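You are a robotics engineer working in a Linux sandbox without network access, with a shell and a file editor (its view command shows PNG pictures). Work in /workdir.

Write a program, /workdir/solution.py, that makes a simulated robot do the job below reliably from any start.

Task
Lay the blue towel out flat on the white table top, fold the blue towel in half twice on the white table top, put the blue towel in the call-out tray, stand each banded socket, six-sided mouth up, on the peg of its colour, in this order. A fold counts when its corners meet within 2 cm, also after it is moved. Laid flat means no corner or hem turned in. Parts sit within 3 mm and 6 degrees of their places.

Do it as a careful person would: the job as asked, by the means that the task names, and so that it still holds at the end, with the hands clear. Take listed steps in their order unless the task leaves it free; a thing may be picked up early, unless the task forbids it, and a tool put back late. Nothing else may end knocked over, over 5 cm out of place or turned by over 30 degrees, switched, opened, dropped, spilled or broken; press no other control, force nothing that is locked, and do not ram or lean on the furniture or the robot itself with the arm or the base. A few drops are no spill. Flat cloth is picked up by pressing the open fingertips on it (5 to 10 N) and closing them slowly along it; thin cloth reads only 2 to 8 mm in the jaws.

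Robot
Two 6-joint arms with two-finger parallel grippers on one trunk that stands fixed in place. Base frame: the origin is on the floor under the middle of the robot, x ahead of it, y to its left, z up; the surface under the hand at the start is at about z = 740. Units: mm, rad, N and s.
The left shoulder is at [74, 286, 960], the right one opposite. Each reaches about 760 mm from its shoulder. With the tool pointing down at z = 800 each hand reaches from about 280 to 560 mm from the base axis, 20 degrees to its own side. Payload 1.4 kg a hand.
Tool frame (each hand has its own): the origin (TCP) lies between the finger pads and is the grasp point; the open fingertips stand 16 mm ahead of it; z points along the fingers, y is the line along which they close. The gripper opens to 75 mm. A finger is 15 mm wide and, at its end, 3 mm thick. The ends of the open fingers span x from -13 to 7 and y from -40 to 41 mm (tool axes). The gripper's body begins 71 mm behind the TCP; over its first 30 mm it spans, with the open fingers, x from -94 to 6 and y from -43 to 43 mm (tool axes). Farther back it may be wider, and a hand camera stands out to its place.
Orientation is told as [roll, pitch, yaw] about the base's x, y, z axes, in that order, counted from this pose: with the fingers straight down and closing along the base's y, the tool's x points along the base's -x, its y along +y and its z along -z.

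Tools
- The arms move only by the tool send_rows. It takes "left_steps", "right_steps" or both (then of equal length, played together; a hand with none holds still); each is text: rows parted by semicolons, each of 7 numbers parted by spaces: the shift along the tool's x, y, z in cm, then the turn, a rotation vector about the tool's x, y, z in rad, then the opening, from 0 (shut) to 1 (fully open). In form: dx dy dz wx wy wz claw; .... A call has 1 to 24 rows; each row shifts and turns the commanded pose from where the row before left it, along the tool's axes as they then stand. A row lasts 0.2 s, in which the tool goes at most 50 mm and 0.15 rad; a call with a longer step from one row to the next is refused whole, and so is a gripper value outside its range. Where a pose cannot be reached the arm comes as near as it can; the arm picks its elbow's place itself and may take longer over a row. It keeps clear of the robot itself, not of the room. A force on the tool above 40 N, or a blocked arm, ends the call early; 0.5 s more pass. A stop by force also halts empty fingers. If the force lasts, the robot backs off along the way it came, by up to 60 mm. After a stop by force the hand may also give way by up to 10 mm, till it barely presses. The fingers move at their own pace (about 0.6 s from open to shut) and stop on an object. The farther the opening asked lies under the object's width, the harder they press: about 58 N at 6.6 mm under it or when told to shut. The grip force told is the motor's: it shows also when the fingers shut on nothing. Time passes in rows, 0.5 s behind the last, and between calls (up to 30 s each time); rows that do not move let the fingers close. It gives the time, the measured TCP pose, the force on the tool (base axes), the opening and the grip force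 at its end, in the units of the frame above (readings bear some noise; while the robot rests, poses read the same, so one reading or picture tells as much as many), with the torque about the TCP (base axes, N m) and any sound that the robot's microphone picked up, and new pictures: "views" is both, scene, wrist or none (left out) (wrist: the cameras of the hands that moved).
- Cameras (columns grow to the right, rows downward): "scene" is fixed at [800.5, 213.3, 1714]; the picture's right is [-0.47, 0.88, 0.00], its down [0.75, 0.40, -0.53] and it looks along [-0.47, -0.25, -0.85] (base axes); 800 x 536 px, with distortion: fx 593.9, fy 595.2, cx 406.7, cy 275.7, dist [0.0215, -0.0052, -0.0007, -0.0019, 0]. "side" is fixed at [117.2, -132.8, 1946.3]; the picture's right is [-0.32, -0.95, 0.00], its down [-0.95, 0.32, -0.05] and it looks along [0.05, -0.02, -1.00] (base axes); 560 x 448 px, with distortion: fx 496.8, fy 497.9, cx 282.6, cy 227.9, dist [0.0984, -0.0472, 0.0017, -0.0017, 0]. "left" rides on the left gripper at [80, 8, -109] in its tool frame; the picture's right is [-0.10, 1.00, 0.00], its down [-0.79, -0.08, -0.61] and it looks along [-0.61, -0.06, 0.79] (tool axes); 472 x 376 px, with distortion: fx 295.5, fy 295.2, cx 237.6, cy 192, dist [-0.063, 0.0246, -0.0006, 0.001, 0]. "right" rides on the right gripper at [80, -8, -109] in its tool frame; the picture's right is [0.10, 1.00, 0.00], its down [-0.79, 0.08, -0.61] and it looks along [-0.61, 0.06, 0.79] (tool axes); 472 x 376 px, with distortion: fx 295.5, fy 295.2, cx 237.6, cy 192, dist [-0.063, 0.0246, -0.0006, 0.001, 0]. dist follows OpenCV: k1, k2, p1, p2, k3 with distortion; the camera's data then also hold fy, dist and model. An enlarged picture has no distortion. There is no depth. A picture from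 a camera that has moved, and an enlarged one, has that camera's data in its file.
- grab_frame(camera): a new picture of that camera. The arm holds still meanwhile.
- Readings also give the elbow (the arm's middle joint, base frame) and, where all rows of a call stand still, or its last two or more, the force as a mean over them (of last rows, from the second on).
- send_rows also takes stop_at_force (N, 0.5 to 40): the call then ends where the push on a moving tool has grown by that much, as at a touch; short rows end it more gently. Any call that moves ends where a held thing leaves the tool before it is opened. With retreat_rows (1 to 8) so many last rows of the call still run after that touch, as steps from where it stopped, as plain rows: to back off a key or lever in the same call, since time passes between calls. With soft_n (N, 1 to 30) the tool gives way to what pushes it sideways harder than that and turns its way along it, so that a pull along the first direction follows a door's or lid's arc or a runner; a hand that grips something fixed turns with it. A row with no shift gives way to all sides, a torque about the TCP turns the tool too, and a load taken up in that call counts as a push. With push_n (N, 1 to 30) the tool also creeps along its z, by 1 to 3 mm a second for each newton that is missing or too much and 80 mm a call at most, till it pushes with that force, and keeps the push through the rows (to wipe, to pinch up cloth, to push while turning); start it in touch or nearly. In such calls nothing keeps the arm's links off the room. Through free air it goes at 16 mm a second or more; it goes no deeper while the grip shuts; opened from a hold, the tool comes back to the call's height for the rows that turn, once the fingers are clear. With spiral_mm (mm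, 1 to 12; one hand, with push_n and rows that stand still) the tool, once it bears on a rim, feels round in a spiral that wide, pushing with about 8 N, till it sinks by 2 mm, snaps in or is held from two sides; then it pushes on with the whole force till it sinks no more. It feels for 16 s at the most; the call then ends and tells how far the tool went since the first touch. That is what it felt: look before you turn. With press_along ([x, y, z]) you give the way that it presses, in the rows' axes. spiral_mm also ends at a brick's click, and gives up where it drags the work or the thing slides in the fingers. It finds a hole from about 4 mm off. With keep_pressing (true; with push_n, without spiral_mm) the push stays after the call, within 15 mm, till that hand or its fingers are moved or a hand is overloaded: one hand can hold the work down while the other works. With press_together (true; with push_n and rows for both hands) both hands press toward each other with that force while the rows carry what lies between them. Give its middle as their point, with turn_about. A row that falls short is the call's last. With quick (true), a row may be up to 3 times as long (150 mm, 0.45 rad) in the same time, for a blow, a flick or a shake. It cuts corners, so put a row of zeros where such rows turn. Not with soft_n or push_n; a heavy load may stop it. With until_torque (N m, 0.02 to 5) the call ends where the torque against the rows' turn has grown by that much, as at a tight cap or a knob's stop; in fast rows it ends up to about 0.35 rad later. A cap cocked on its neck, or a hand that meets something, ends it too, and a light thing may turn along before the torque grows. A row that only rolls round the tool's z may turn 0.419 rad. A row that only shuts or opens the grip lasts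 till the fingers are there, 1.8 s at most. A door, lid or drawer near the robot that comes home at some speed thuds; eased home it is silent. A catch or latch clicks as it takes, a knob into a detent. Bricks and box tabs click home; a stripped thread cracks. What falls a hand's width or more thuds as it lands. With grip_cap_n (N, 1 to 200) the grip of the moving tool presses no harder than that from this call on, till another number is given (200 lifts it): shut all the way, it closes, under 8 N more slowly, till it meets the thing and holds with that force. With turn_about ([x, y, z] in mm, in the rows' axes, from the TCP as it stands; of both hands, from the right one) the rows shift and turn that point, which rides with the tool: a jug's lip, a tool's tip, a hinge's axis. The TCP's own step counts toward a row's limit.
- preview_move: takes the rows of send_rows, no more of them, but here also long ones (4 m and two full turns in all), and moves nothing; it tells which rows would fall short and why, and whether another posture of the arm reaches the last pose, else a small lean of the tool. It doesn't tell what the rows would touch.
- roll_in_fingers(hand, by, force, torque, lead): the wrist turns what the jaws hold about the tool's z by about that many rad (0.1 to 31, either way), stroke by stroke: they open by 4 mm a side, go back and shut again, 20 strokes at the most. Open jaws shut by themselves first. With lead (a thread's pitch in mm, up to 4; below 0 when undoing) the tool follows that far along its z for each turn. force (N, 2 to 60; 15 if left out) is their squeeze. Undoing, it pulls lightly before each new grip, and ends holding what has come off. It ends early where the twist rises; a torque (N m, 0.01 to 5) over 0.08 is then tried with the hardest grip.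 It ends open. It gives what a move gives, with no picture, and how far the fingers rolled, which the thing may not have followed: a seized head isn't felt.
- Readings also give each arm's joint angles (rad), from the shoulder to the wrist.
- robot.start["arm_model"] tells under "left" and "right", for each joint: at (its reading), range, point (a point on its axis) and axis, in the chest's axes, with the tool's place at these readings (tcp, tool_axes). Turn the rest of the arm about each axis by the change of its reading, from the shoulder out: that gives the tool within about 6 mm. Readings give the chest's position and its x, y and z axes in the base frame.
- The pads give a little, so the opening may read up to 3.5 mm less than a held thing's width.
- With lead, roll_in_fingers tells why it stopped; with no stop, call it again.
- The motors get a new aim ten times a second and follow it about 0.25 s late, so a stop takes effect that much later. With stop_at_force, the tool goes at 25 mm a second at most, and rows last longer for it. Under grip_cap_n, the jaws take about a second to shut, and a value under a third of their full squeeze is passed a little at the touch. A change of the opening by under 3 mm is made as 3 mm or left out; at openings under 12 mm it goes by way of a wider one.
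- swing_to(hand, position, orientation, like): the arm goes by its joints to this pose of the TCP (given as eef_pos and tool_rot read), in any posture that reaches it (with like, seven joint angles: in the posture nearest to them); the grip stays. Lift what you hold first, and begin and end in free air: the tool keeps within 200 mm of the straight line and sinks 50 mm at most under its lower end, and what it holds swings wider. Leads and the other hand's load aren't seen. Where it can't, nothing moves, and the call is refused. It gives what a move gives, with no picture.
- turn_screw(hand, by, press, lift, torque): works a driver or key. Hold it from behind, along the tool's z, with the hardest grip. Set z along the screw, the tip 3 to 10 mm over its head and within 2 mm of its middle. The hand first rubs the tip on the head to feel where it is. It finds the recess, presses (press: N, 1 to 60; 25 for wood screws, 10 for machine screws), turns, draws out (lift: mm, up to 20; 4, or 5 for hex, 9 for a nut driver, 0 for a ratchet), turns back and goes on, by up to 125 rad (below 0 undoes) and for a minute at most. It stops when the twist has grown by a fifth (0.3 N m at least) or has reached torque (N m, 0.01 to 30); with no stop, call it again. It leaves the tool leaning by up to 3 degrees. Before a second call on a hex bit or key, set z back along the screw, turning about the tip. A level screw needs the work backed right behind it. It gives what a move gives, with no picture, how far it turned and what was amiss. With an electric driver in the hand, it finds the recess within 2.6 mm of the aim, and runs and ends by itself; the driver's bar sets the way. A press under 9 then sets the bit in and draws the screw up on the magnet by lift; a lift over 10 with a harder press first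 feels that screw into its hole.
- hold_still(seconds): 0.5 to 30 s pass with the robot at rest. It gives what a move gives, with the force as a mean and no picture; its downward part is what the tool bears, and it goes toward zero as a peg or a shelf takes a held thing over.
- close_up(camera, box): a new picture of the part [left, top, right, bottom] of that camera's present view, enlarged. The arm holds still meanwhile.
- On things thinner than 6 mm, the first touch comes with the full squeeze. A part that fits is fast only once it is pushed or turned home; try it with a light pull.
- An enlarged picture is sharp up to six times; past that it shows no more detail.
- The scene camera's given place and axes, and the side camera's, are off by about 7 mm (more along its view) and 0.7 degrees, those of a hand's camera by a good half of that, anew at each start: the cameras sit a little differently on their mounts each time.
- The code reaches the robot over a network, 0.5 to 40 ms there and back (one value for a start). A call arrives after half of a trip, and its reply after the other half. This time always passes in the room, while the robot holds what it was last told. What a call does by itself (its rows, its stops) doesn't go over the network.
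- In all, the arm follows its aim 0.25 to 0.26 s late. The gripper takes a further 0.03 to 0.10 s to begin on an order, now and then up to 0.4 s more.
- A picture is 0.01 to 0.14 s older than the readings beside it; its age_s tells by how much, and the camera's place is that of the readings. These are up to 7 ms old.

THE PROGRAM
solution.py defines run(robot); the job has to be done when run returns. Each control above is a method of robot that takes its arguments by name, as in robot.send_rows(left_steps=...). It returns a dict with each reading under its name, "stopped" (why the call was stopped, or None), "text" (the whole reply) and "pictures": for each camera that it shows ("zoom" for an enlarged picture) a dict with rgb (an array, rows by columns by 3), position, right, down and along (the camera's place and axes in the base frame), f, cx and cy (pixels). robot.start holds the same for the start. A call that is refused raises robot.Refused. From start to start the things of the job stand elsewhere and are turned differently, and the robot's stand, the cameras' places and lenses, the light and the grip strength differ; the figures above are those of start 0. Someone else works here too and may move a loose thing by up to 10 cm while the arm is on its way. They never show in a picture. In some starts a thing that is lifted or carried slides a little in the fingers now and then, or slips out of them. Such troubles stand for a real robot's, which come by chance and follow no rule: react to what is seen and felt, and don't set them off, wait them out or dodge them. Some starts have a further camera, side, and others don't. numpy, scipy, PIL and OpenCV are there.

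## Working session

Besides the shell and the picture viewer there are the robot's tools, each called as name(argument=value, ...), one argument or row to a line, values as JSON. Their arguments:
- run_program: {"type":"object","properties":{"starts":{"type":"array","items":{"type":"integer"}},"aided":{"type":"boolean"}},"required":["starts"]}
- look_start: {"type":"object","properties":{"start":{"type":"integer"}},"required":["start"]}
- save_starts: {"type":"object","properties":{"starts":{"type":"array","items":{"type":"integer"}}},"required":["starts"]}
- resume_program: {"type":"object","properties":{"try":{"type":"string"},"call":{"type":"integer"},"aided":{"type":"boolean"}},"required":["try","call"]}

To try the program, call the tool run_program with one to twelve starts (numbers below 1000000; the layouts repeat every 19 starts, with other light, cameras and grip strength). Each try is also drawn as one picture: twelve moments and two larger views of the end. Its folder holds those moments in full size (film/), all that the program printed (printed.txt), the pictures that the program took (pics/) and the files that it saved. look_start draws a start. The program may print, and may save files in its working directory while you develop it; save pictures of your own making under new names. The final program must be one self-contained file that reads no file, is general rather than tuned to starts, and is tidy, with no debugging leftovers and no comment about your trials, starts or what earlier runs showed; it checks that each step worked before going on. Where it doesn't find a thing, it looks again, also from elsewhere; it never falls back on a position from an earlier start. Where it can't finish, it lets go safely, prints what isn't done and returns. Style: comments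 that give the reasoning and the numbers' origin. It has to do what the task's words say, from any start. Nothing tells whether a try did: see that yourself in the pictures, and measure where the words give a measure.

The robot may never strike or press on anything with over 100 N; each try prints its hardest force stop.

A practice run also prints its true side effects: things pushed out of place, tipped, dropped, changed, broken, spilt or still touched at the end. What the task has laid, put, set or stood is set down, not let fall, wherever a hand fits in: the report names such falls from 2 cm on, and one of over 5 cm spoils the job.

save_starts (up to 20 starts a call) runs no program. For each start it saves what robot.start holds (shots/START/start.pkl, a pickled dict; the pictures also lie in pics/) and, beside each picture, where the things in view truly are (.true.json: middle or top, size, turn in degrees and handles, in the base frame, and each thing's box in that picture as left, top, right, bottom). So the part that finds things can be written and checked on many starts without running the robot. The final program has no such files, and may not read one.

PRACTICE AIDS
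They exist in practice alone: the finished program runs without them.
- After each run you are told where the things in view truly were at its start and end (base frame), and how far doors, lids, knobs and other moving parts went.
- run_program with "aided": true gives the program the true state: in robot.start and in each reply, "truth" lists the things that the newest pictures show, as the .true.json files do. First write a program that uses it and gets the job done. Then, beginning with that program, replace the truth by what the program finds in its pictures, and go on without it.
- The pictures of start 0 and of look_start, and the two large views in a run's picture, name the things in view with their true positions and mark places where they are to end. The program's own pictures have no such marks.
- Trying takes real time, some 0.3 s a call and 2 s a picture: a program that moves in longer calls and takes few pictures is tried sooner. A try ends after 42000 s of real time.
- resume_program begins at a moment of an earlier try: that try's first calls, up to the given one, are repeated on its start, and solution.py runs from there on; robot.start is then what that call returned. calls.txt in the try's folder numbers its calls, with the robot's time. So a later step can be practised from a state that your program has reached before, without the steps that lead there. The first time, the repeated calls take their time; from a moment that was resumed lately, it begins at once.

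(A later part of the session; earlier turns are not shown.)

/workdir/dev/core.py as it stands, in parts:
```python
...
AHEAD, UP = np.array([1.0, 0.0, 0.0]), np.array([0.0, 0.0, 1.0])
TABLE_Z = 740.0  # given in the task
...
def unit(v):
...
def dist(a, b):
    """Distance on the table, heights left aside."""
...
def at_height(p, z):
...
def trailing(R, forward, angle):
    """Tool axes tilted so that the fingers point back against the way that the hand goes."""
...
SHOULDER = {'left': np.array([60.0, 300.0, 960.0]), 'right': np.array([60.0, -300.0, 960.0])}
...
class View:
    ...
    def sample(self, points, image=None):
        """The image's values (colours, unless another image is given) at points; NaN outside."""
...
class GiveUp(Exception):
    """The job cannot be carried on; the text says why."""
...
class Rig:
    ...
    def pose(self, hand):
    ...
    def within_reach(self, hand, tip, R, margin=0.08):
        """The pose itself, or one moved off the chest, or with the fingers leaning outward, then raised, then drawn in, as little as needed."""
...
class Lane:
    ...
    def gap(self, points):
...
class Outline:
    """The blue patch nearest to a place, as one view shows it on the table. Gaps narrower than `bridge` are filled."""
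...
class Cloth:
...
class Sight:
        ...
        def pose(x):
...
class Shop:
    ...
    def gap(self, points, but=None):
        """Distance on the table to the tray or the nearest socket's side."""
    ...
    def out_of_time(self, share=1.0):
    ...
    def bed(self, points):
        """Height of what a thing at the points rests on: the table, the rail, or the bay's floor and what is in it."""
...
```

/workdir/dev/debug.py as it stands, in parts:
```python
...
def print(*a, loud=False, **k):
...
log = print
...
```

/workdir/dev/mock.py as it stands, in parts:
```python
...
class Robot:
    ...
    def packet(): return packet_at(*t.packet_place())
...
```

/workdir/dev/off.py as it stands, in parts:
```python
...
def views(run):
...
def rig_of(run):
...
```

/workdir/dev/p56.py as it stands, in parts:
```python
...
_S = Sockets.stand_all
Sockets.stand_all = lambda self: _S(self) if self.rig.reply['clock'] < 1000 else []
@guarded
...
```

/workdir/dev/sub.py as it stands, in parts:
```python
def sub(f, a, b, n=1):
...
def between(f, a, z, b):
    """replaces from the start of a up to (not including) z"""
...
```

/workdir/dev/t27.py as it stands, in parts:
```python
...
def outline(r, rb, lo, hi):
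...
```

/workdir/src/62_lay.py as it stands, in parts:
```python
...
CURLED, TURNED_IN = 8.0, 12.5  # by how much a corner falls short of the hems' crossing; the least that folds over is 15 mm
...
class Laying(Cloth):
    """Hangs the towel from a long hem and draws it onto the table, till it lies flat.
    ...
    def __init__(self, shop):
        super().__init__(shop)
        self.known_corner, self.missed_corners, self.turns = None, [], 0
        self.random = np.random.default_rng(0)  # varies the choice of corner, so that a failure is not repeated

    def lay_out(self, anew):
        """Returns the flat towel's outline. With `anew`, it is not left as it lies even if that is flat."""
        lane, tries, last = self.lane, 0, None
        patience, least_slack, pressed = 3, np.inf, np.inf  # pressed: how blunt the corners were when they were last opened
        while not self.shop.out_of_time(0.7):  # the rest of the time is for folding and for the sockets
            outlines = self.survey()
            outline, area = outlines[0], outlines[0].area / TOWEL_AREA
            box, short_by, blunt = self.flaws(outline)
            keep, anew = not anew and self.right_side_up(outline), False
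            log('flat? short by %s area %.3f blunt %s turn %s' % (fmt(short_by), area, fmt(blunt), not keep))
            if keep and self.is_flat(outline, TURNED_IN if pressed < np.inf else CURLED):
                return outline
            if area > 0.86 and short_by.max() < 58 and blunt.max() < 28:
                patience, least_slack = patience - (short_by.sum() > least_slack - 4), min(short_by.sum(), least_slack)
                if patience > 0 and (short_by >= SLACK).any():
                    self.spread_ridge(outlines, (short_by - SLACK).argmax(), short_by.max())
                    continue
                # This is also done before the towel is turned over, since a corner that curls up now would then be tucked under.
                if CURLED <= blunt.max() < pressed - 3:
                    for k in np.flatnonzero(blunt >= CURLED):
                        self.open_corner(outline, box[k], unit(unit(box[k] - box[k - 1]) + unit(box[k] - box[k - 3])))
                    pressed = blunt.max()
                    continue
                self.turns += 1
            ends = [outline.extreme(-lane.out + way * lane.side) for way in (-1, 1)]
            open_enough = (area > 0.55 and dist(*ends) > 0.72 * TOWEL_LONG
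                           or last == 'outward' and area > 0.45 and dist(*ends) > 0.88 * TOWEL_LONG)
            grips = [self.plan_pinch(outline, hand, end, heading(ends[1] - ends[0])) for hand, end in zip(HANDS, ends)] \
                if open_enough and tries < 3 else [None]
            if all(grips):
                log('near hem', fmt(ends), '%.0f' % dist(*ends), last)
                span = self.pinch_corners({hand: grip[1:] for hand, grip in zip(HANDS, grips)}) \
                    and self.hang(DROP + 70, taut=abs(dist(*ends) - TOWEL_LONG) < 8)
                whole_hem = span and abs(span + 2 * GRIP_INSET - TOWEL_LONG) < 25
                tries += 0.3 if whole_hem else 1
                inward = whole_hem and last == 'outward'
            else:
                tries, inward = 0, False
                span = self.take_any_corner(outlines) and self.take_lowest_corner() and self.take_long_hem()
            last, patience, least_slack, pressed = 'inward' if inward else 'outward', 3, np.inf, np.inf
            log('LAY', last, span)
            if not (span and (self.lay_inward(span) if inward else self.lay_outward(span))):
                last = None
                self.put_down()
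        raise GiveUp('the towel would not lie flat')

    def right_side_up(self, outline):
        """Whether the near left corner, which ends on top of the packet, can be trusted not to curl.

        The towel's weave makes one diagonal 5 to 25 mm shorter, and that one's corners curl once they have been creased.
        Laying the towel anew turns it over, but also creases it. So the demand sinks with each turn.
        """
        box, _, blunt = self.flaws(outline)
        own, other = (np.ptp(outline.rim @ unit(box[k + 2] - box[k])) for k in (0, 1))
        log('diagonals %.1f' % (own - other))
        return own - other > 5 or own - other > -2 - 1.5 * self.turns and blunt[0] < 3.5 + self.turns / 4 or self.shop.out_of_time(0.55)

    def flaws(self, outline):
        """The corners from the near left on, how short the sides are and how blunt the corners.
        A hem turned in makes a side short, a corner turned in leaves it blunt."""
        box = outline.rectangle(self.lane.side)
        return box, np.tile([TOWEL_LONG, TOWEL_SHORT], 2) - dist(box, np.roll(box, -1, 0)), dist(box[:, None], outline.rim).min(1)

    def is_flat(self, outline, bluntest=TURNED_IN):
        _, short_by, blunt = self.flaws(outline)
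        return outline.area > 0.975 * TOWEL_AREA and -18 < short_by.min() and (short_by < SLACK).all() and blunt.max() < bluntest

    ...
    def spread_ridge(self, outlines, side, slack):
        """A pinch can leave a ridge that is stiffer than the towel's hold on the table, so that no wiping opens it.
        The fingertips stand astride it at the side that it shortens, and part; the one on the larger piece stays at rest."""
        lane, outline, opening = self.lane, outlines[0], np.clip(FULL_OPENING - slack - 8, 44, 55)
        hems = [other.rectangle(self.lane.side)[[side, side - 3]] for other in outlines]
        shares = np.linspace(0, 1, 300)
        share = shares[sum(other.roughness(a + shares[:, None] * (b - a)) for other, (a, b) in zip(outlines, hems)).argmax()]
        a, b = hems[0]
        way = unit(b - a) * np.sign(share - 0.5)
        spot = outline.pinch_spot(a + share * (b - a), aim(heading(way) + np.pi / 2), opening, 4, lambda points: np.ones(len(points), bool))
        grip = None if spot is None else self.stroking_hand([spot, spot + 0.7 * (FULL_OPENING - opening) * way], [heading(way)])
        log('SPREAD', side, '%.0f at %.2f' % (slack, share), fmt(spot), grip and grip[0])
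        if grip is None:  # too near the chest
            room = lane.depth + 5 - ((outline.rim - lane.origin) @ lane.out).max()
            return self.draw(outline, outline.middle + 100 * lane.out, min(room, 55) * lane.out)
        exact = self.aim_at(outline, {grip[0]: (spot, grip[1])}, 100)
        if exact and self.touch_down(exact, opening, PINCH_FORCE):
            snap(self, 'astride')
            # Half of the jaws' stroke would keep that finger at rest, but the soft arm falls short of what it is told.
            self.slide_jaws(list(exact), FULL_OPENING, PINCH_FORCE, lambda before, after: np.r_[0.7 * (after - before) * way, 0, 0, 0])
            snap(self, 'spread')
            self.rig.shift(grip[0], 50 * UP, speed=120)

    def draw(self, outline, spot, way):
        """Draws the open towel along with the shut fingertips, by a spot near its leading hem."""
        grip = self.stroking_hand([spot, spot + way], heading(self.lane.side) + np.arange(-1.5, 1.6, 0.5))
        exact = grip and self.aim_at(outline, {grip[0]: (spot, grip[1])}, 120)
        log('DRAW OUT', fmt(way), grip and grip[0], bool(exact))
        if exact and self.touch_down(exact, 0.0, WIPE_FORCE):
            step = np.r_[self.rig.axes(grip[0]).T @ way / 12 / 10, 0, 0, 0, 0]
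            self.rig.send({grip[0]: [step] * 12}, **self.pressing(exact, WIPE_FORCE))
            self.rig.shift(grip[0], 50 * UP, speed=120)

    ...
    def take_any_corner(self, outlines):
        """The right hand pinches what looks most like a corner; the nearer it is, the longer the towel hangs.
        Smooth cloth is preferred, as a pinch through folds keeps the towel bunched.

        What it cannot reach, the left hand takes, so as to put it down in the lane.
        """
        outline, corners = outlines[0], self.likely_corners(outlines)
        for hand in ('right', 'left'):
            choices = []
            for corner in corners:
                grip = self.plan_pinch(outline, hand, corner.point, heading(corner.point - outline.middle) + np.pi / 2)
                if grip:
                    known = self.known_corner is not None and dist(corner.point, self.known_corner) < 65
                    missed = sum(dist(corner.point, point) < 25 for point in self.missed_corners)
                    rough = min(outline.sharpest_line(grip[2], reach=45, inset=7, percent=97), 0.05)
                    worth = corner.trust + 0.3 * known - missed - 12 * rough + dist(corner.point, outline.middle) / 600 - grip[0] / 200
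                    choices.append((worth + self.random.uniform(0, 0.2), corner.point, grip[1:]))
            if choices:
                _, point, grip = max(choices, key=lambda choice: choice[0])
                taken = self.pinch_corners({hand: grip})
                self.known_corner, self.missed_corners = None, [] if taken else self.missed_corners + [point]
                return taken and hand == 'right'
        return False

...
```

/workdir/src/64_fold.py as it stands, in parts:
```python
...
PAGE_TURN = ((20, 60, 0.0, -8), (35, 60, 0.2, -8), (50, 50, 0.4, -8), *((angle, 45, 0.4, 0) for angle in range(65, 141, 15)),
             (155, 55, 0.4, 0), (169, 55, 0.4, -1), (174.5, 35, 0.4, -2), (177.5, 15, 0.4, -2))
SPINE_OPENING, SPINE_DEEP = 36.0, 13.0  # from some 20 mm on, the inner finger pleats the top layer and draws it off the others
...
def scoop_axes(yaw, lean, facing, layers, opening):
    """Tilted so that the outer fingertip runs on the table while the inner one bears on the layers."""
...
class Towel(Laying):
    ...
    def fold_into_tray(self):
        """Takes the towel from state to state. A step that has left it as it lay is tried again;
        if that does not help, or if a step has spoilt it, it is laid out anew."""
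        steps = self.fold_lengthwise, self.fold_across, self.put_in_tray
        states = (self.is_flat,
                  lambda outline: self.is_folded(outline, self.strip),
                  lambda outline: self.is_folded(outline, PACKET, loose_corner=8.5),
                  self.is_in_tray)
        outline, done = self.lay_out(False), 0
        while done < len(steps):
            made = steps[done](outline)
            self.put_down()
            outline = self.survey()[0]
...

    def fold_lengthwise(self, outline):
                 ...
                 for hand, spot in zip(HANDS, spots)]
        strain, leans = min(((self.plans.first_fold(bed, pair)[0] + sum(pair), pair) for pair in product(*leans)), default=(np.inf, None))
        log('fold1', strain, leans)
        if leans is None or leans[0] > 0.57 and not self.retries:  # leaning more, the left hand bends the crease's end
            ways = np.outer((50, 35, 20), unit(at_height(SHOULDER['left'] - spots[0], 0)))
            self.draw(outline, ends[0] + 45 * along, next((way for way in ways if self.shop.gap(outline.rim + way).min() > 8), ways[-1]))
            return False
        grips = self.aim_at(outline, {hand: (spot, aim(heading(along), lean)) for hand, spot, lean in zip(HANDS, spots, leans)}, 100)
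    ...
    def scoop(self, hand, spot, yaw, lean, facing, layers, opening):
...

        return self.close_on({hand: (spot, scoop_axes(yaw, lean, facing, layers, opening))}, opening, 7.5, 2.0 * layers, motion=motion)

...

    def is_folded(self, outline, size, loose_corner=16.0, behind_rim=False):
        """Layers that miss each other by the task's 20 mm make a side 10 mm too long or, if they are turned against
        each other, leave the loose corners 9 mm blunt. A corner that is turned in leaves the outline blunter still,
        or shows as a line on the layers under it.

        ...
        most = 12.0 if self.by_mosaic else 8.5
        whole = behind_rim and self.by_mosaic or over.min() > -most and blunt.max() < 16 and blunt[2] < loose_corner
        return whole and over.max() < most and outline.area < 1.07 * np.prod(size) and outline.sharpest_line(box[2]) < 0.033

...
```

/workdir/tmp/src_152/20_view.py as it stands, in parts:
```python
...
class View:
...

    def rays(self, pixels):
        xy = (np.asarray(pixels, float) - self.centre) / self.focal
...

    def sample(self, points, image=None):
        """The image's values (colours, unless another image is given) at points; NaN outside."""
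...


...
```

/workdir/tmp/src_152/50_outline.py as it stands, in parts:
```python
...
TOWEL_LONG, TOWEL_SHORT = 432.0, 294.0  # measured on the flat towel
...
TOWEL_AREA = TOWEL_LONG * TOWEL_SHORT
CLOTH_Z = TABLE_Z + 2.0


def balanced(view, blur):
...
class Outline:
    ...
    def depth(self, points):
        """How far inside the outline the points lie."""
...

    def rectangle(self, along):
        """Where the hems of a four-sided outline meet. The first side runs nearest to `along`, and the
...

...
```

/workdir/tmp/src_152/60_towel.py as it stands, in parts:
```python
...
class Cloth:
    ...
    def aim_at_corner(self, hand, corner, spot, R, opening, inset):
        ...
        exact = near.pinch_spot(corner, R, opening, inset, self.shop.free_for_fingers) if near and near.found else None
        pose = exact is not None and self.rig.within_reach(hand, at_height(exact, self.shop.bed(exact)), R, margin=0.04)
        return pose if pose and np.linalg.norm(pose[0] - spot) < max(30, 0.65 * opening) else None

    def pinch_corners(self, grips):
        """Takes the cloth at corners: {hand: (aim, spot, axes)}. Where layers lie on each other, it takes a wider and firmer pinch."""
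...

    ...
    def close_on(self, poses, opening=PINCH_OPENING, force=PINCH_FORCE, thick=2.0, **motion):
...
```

```bash
cd /workdir; cp -r src tmp/src_156; cd dev; cat sub.py; python3 - <<'EOF'
from sub import *
sub('50_outline.py','''CLOTH_Z = TABLE_Z + 2.0
''','''CLOTH_Z = TABLE_Z + 2.0
WALES_APART = 6.4  # the weave's diagonal ribs, measured along either hem
''')
sub('50_outline.py','''    def rectangle(self, along):''','''    def twill(self, along):
        """Which face is up: above zero if the weave's ribs run from near left to far right, below if the other way.
        Only the sign of the fine detail counts, so that gleaming wrinkles do not drown it."""
        box = self.rectangle(along)
        along, (u, v) = unit(box[1] - box[0]), np.mgrid[20:TOWEL_LONG - 20, 20:TOWEL_SHORT - 20]
        points = box[0] + u[..., None] * along + v[..., None] * np.cross(UP, along)
        light = np.log(10 + np.nan_to_num(self.view.sample(points)).mean(-1))
        detail = np.sign(ndimage.gaussian_filter(light, 0.8) - ndimage.gaussian_filter(light, 1.3)) * (self.depth(points) > 15)
        one, other = (np.abs(ndimage.gaussian_filter(detail * np.exp(2j * np.pi * across / WALES_APART), 20)) for across in (u - v, u + v))
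        return np.log((np.mean(one ** 2) + 1e-9) / (np.mean(other ** 2) + 1e-9))

    def rectangle(self, along):''')
f='62_lay.py'
sub(f,"self.known_corner, self.missed_corners, self.turns = None, [], 0","self.known_corner, self.missed_corners = None, []")
sub(f,"lane, tries, last = self.lane, 0, None","lane, tries, last, tucked = self.lane, 0, None, False")
sub(f,'''            keep, anew = not anew and self.right_side_up(outline), False
''','''            face_up = self.right_side_up(outlines)
            keep, anew = face_up and not anew, False
''')
sub(f,"                self.turns += 1\n","                tucked = face_up and blunt.max() >= CURLED  # such a corner can be opened only from the other side\n")
sub(f,"inward = whole_hem and last == 'outward'\n","inward = whole_hem and last == 'outward' and (face_up or tucked)\n")
between(f,"    def right_side_up(self, outline):","    def flaws(",'''    def right_side_up(self, outlines):
        """The two corners that the weave's ribs run into curl once they have been creased, and neither should be
        the near left one, which ends on top of the packet. When time gets short, either side will do."""
        twill = sum(outline.twill(self.lane.side) for outline in outlines)
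        log('diagonals %.1f' % twill)
        return twill > 0 or self.shop.out_of_time(0.65)

''')
sub(f,"return outline.area > 0.975 * TOWEL_AREA and -18","between_corners = np.prod([TOWEL_LONG, TOWEL_SHORT] - short_by.reshape(2, 2).mean(0))\n        return outline.area > 0.975 * min(between_corners + 1200, TOWEL_AREA) and -18")
sub(f,"return self.draw(outline, outline.middle + 100 * lane.out, min(room, 55) * lane.out)","return self.draw(outline, outline.middle + 100 * lane.out, [min(room, 55) * lane.out + aside * lane.side for aside in (0, 12, 24)])")
sub(f,'''    def draw(self, outline, spot, way):
        """Draws the open towel along with the shut fingertips, by a spot near its leading hem."""
''','''    def draw(self, outline, spot, ways):
        """Draws the open towel by a spot near its leading hem, along the first of the ways that keeps it off tray and sockets."""
        way = next((way for way in ways if self.shop.gap(outline.rim + way).min() > 8), ways[-1])
''')
f='64_fold.py'
sub(f,'''            ways = np.outer((50, 35, 20), unit(at_height(SHOULDER['left'] - spots[0], 0)))
            self.draw(outline, ends[0] + 45 * along, next((way for way in ways if self.shop.gap(outline.rim + way).min() > 8), ways[-1]))
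''','''            self.draw(outline, ends[0] + 45 * along, np.outer((50, 35, 20), unit(at_height(SHOULDER['left'] - spots[0], 0))))
''')
sub(f,"(155, 55, 0.4, 0), (169, 55, 0.4, -1), (174.5, 35, 0.4, -2), (177.5, 15, 0.4, -2))","(155, 55, 0.4, -1), (169, 55, 0.4, -3), (174.5, 35, 0.4, -5), (177.5, 15, 0.4, -5))")
sub(f,"self.is_folded(outline, self.strip),","self.is_folded(outline, self.strip, loose=[2, 3]),")
sub(f,"PACKET, loose_corner=8.5)","PACKET, loose=[2])")
sub(f,"size, loose_corner=16.0, behind_rim=False","size, loose=(), behind_rim=False")
sub(f,"blunt[2] < loose_corner","all(blunt[k] < 8.5 for k in loose)")
sub(f,"leave the loose corners 9 mm blunt","leave the `loose` corners 9 mm blunt")
sub(f,'''        return self.close_on({hand: (spot, scoop_axes(yaw, lean, facing, layers, opening))}, opening,''','''        R = trailing(scoop_axes(yaw, lean, facing, layers, opening), facing, 0.06 * self.retries)  # the outer finger may have run over the edge
        return self.close_on({hand: (spot, R)}, opening,''')
f='60_towel.py'
between(f,"        pose = exact is not None and self.rig.within_reach","    def pinch_corners",'''        if exact is None or dist(exact, spot) > 47:
            return None
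        # A raised corner misleads a leaning camera, and the spot may lie just out of reach. Then the planned one has a say.
        goals = (spot + share * (exact - spot) for share in (1, 0.7, 0.35, 0))
        poses = (self.rig.within_reach(hand, at_height(goal, self.shop.bed(goal)), R, margin=0.04) for goal in goals)
        return next((pose for pose in poses if np.linalg.norm(pose[0] - spot) < max(30, 0.65 * opening)), None)

''')
EOF
grep -n "def trailing" -A8 ../src/*.py; grep -n "def right_side_up" -A12 ../src/62_lay.py;  grep -n "def aim_at_corner" -A16 ../src/60_towel.py; grep -rn "turns" ../src | grep self; cd ..; ./build.sh; cd dev; python3 smoke.py
```

```text
def sub(f, a, b, n=1):
    f = '/workdir/src/' + f if '/' not in f else f
    s = open(f).read(); assert s.count(a) >= 1, (f, a[:60]); open(f, 'w').write(s.replace(a, b, n))
def between(f, a, z, b):
    """replaces from the start of a up to (not including) z"""
    f = '/workdir/src/' + f if '/' not in f else f
    s = open(f).read(); i = s.index(a); j = s.index(z, i + 1) if z else len(s); open(f, 'w').write(s[:i] + b + s[j:])
../src/10_geometry.py:63:def trailing(R, forward, angle):
../src/10_geometry.py-64-    """Tool axes tilted so that the fingers point back against the way that the hand goes."""
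../src/10_geometry.py-65-    return rot(np.cross(UP, forward) * angle) @ R
../src/10_geometry.py-66-
../src/10_geometry.py-67-
../src/10_geometry.py-68-# Link lengths and joint ranges as robot.start["arm_model"] gives them. The joints are taken as
../src/10_geometry.py-69-# base turn, shoulder, elbow, wrist pitch, wrist yaw and roll.
../src/10_geometry.py-70-SHOULDER = {'left': np.array([60.0, 300.0, 960.0]), 'right': np.array([60.0, -300.0, 960.0])}
../src/10_geometry.py-71-SHOULDER_OUT, UPPER_ARM, FOREARM, FOREARM_BEND, WRIST = 20.0, 264.0, 252.24, 0.2402, 74.0
77:    def right_side_up(self, outlines):
78-        """The two corners that the weave's ribs run into curl once they have been creased, and neither should be
79-        the near left one, which ends on top of the packet. When time gets short, either side will do."""
80-        twill = sum(outline.twill(self.lane.side) for outline in outlines)
81-        log('diagonals %.1f' % twill)
82-        return twill > 0 or self.shop.out_of_time(0.65)
83-
84-    def flaws(self, outline):
85-        """The corners from the near left on, how short the sides are and how blunt the corners.
86-        A hem turned in makes a side short, a corner turned in leaves it blunt."""
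87-        box = outline.rectangle(self.lane.side)
88-        return box, np.tile([TOWEL_LONG, TOWEL_SHORT], 2) - dist(box, np.roll(box, -1, 0)), dist(box[:, None], outline.rim).min(1)
89-
125:    def aim_at_corner(self, hand, corner, spot, R, opening, inset):
126-        """The hand's own camera settles the last millimetres. None if the towel no longer lies as it was seen."""
127-        view = self.hover(hand, spot, R, 65)
128-        near = view and Outline(view, spot, 130, self.shop.rail.covers, least_area=1200, bridge=31)  # sheen leaves pale streaks
129-        exact = near.pinch_spot(corner, R, opening, inset, self.shop.free_for_fingers) if near and near.found else None
130-        if exact is None or dist(exact, spot) > 47:
131-            return None
132-        # A raised corner misleads a leaning camera, and the spot may lie just out of reach. Then the planned one has a say.
133-        goals = (spot + share * (exact - spot) for share in (1, 0.7, 0.35, 0))
134-        poses = (self.rig.within_reach(hand, at_height(goal, self.shop.bed(goal)), R, margin=0.04) for goal in goals)
135-        return next((pose for pose in poses if np.linalg.norm(pose[0] - spot) < max(30, 0.65 * opening)), None)
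136-
137-    def pinch_corners(self, grips):
138-        """Takes the cloth at corners: {hand: (aim, spot, axes)}. Where layers lie on each other, it takes a wider and firmer pinch."""
139-        for opening, inset, force in ((PINCH_OPENING, INSET, PINCH_FORCE), (56.0, 14.0, 10.0), (72.0, 12.0, 15.0)):
140-            poses = {}
141-            for hand in [hand for hand in grips if not self.holds(hand)]:
unused in fold_lengthwise {'strain'}
never used: ['rays'] lines 2862 longest 163
undefined ['a', 'b', 'k', 'way', 'x', 'xs', 'y', 'ys', 'z', 'zs']
attrs []
reached first call
```

```bash
cd /workdir/dev; python3 - <<'EOF'
from sub import *
sub('62_lay.py',"The two corners that the weave's ribs run into curl","The two corners that the weave's ribs cut across curl")
between('20_view.py',"    def rays(self","    def sample(","")
sub('64_fold.py',"strain, leans = min(((self.plans.first_fold","_, leans = min(((self.plans.first_fold")
sub('64_fold.py',"log('fold1', strain, leans)","log('fold1', _, leans)")
EOF
grep -n "rays" ../src/*.py debug.py; cd ..; sed -e 's/^STOP_AT = .*/STOP_AT = 640/' -e 's/< 1000 else/< 0 else/' dev/p56.py > dev/p57.py; cat >> dev/p57.py <<'EOF'
_sv = Cloth.survey
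def _dsv(self, park=True):
    o = _sv(self, park)
    if self.rig.reply['clock'] > 735: raise GiveUp('stop')
    return o
Cloth.survey = _dsv
EOF
./build.sh dev/p57.py; cd dev; python3 smoke.py; python3 - <<'EOF'
from off import *
import time
for run,ns in (('156_start130',(326,325,140)),('156_start121',(210,287,286)),('156_start128',(331,847,846,378))):
    V=views(run); rig,shop,s=rig_of(run); L=Laying(shop)
    for n in ns:
        v=V[n]; o=Outline(v,v.d['corners'].mean(0),440,shop.rail.covers); t=time.time(); print(run,n,'%.1f'%o.twill(shop.lane.side),L.is_flat(o),'%.2f s'%(time.time()-t))
EOF
```

```text
../src/45_table.py:19:            points = at_height(np.stack(np.broadcast_arrays(across + slant * along[:, None], along[:, None]), -1), TABLE_Z - RAIL_Z)
undefined ['a', 'b', 'k', 'way', 'x', 'xs', 'y', 'ys', 'z', 'zs']
attrs []
reached first call
156_start130 326 -2.5 True 0.04 s
156_start130 325 -4.3 False 0.04 s
156_start130 140 -1.8 False 0.04 s
156_start121 210 -3.3 True 0.04 s
156_start121 287 2.1 True 0.04 s
156_start121 286 0.8 False 0.04 s
156_start128 331 2.1 True 0.04 s
156_start128 847 -2.4 True 0.04 s
156_start128 846 -1.4 False 0.04 s
156_start128 378 1.6 False 0.04 s
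```

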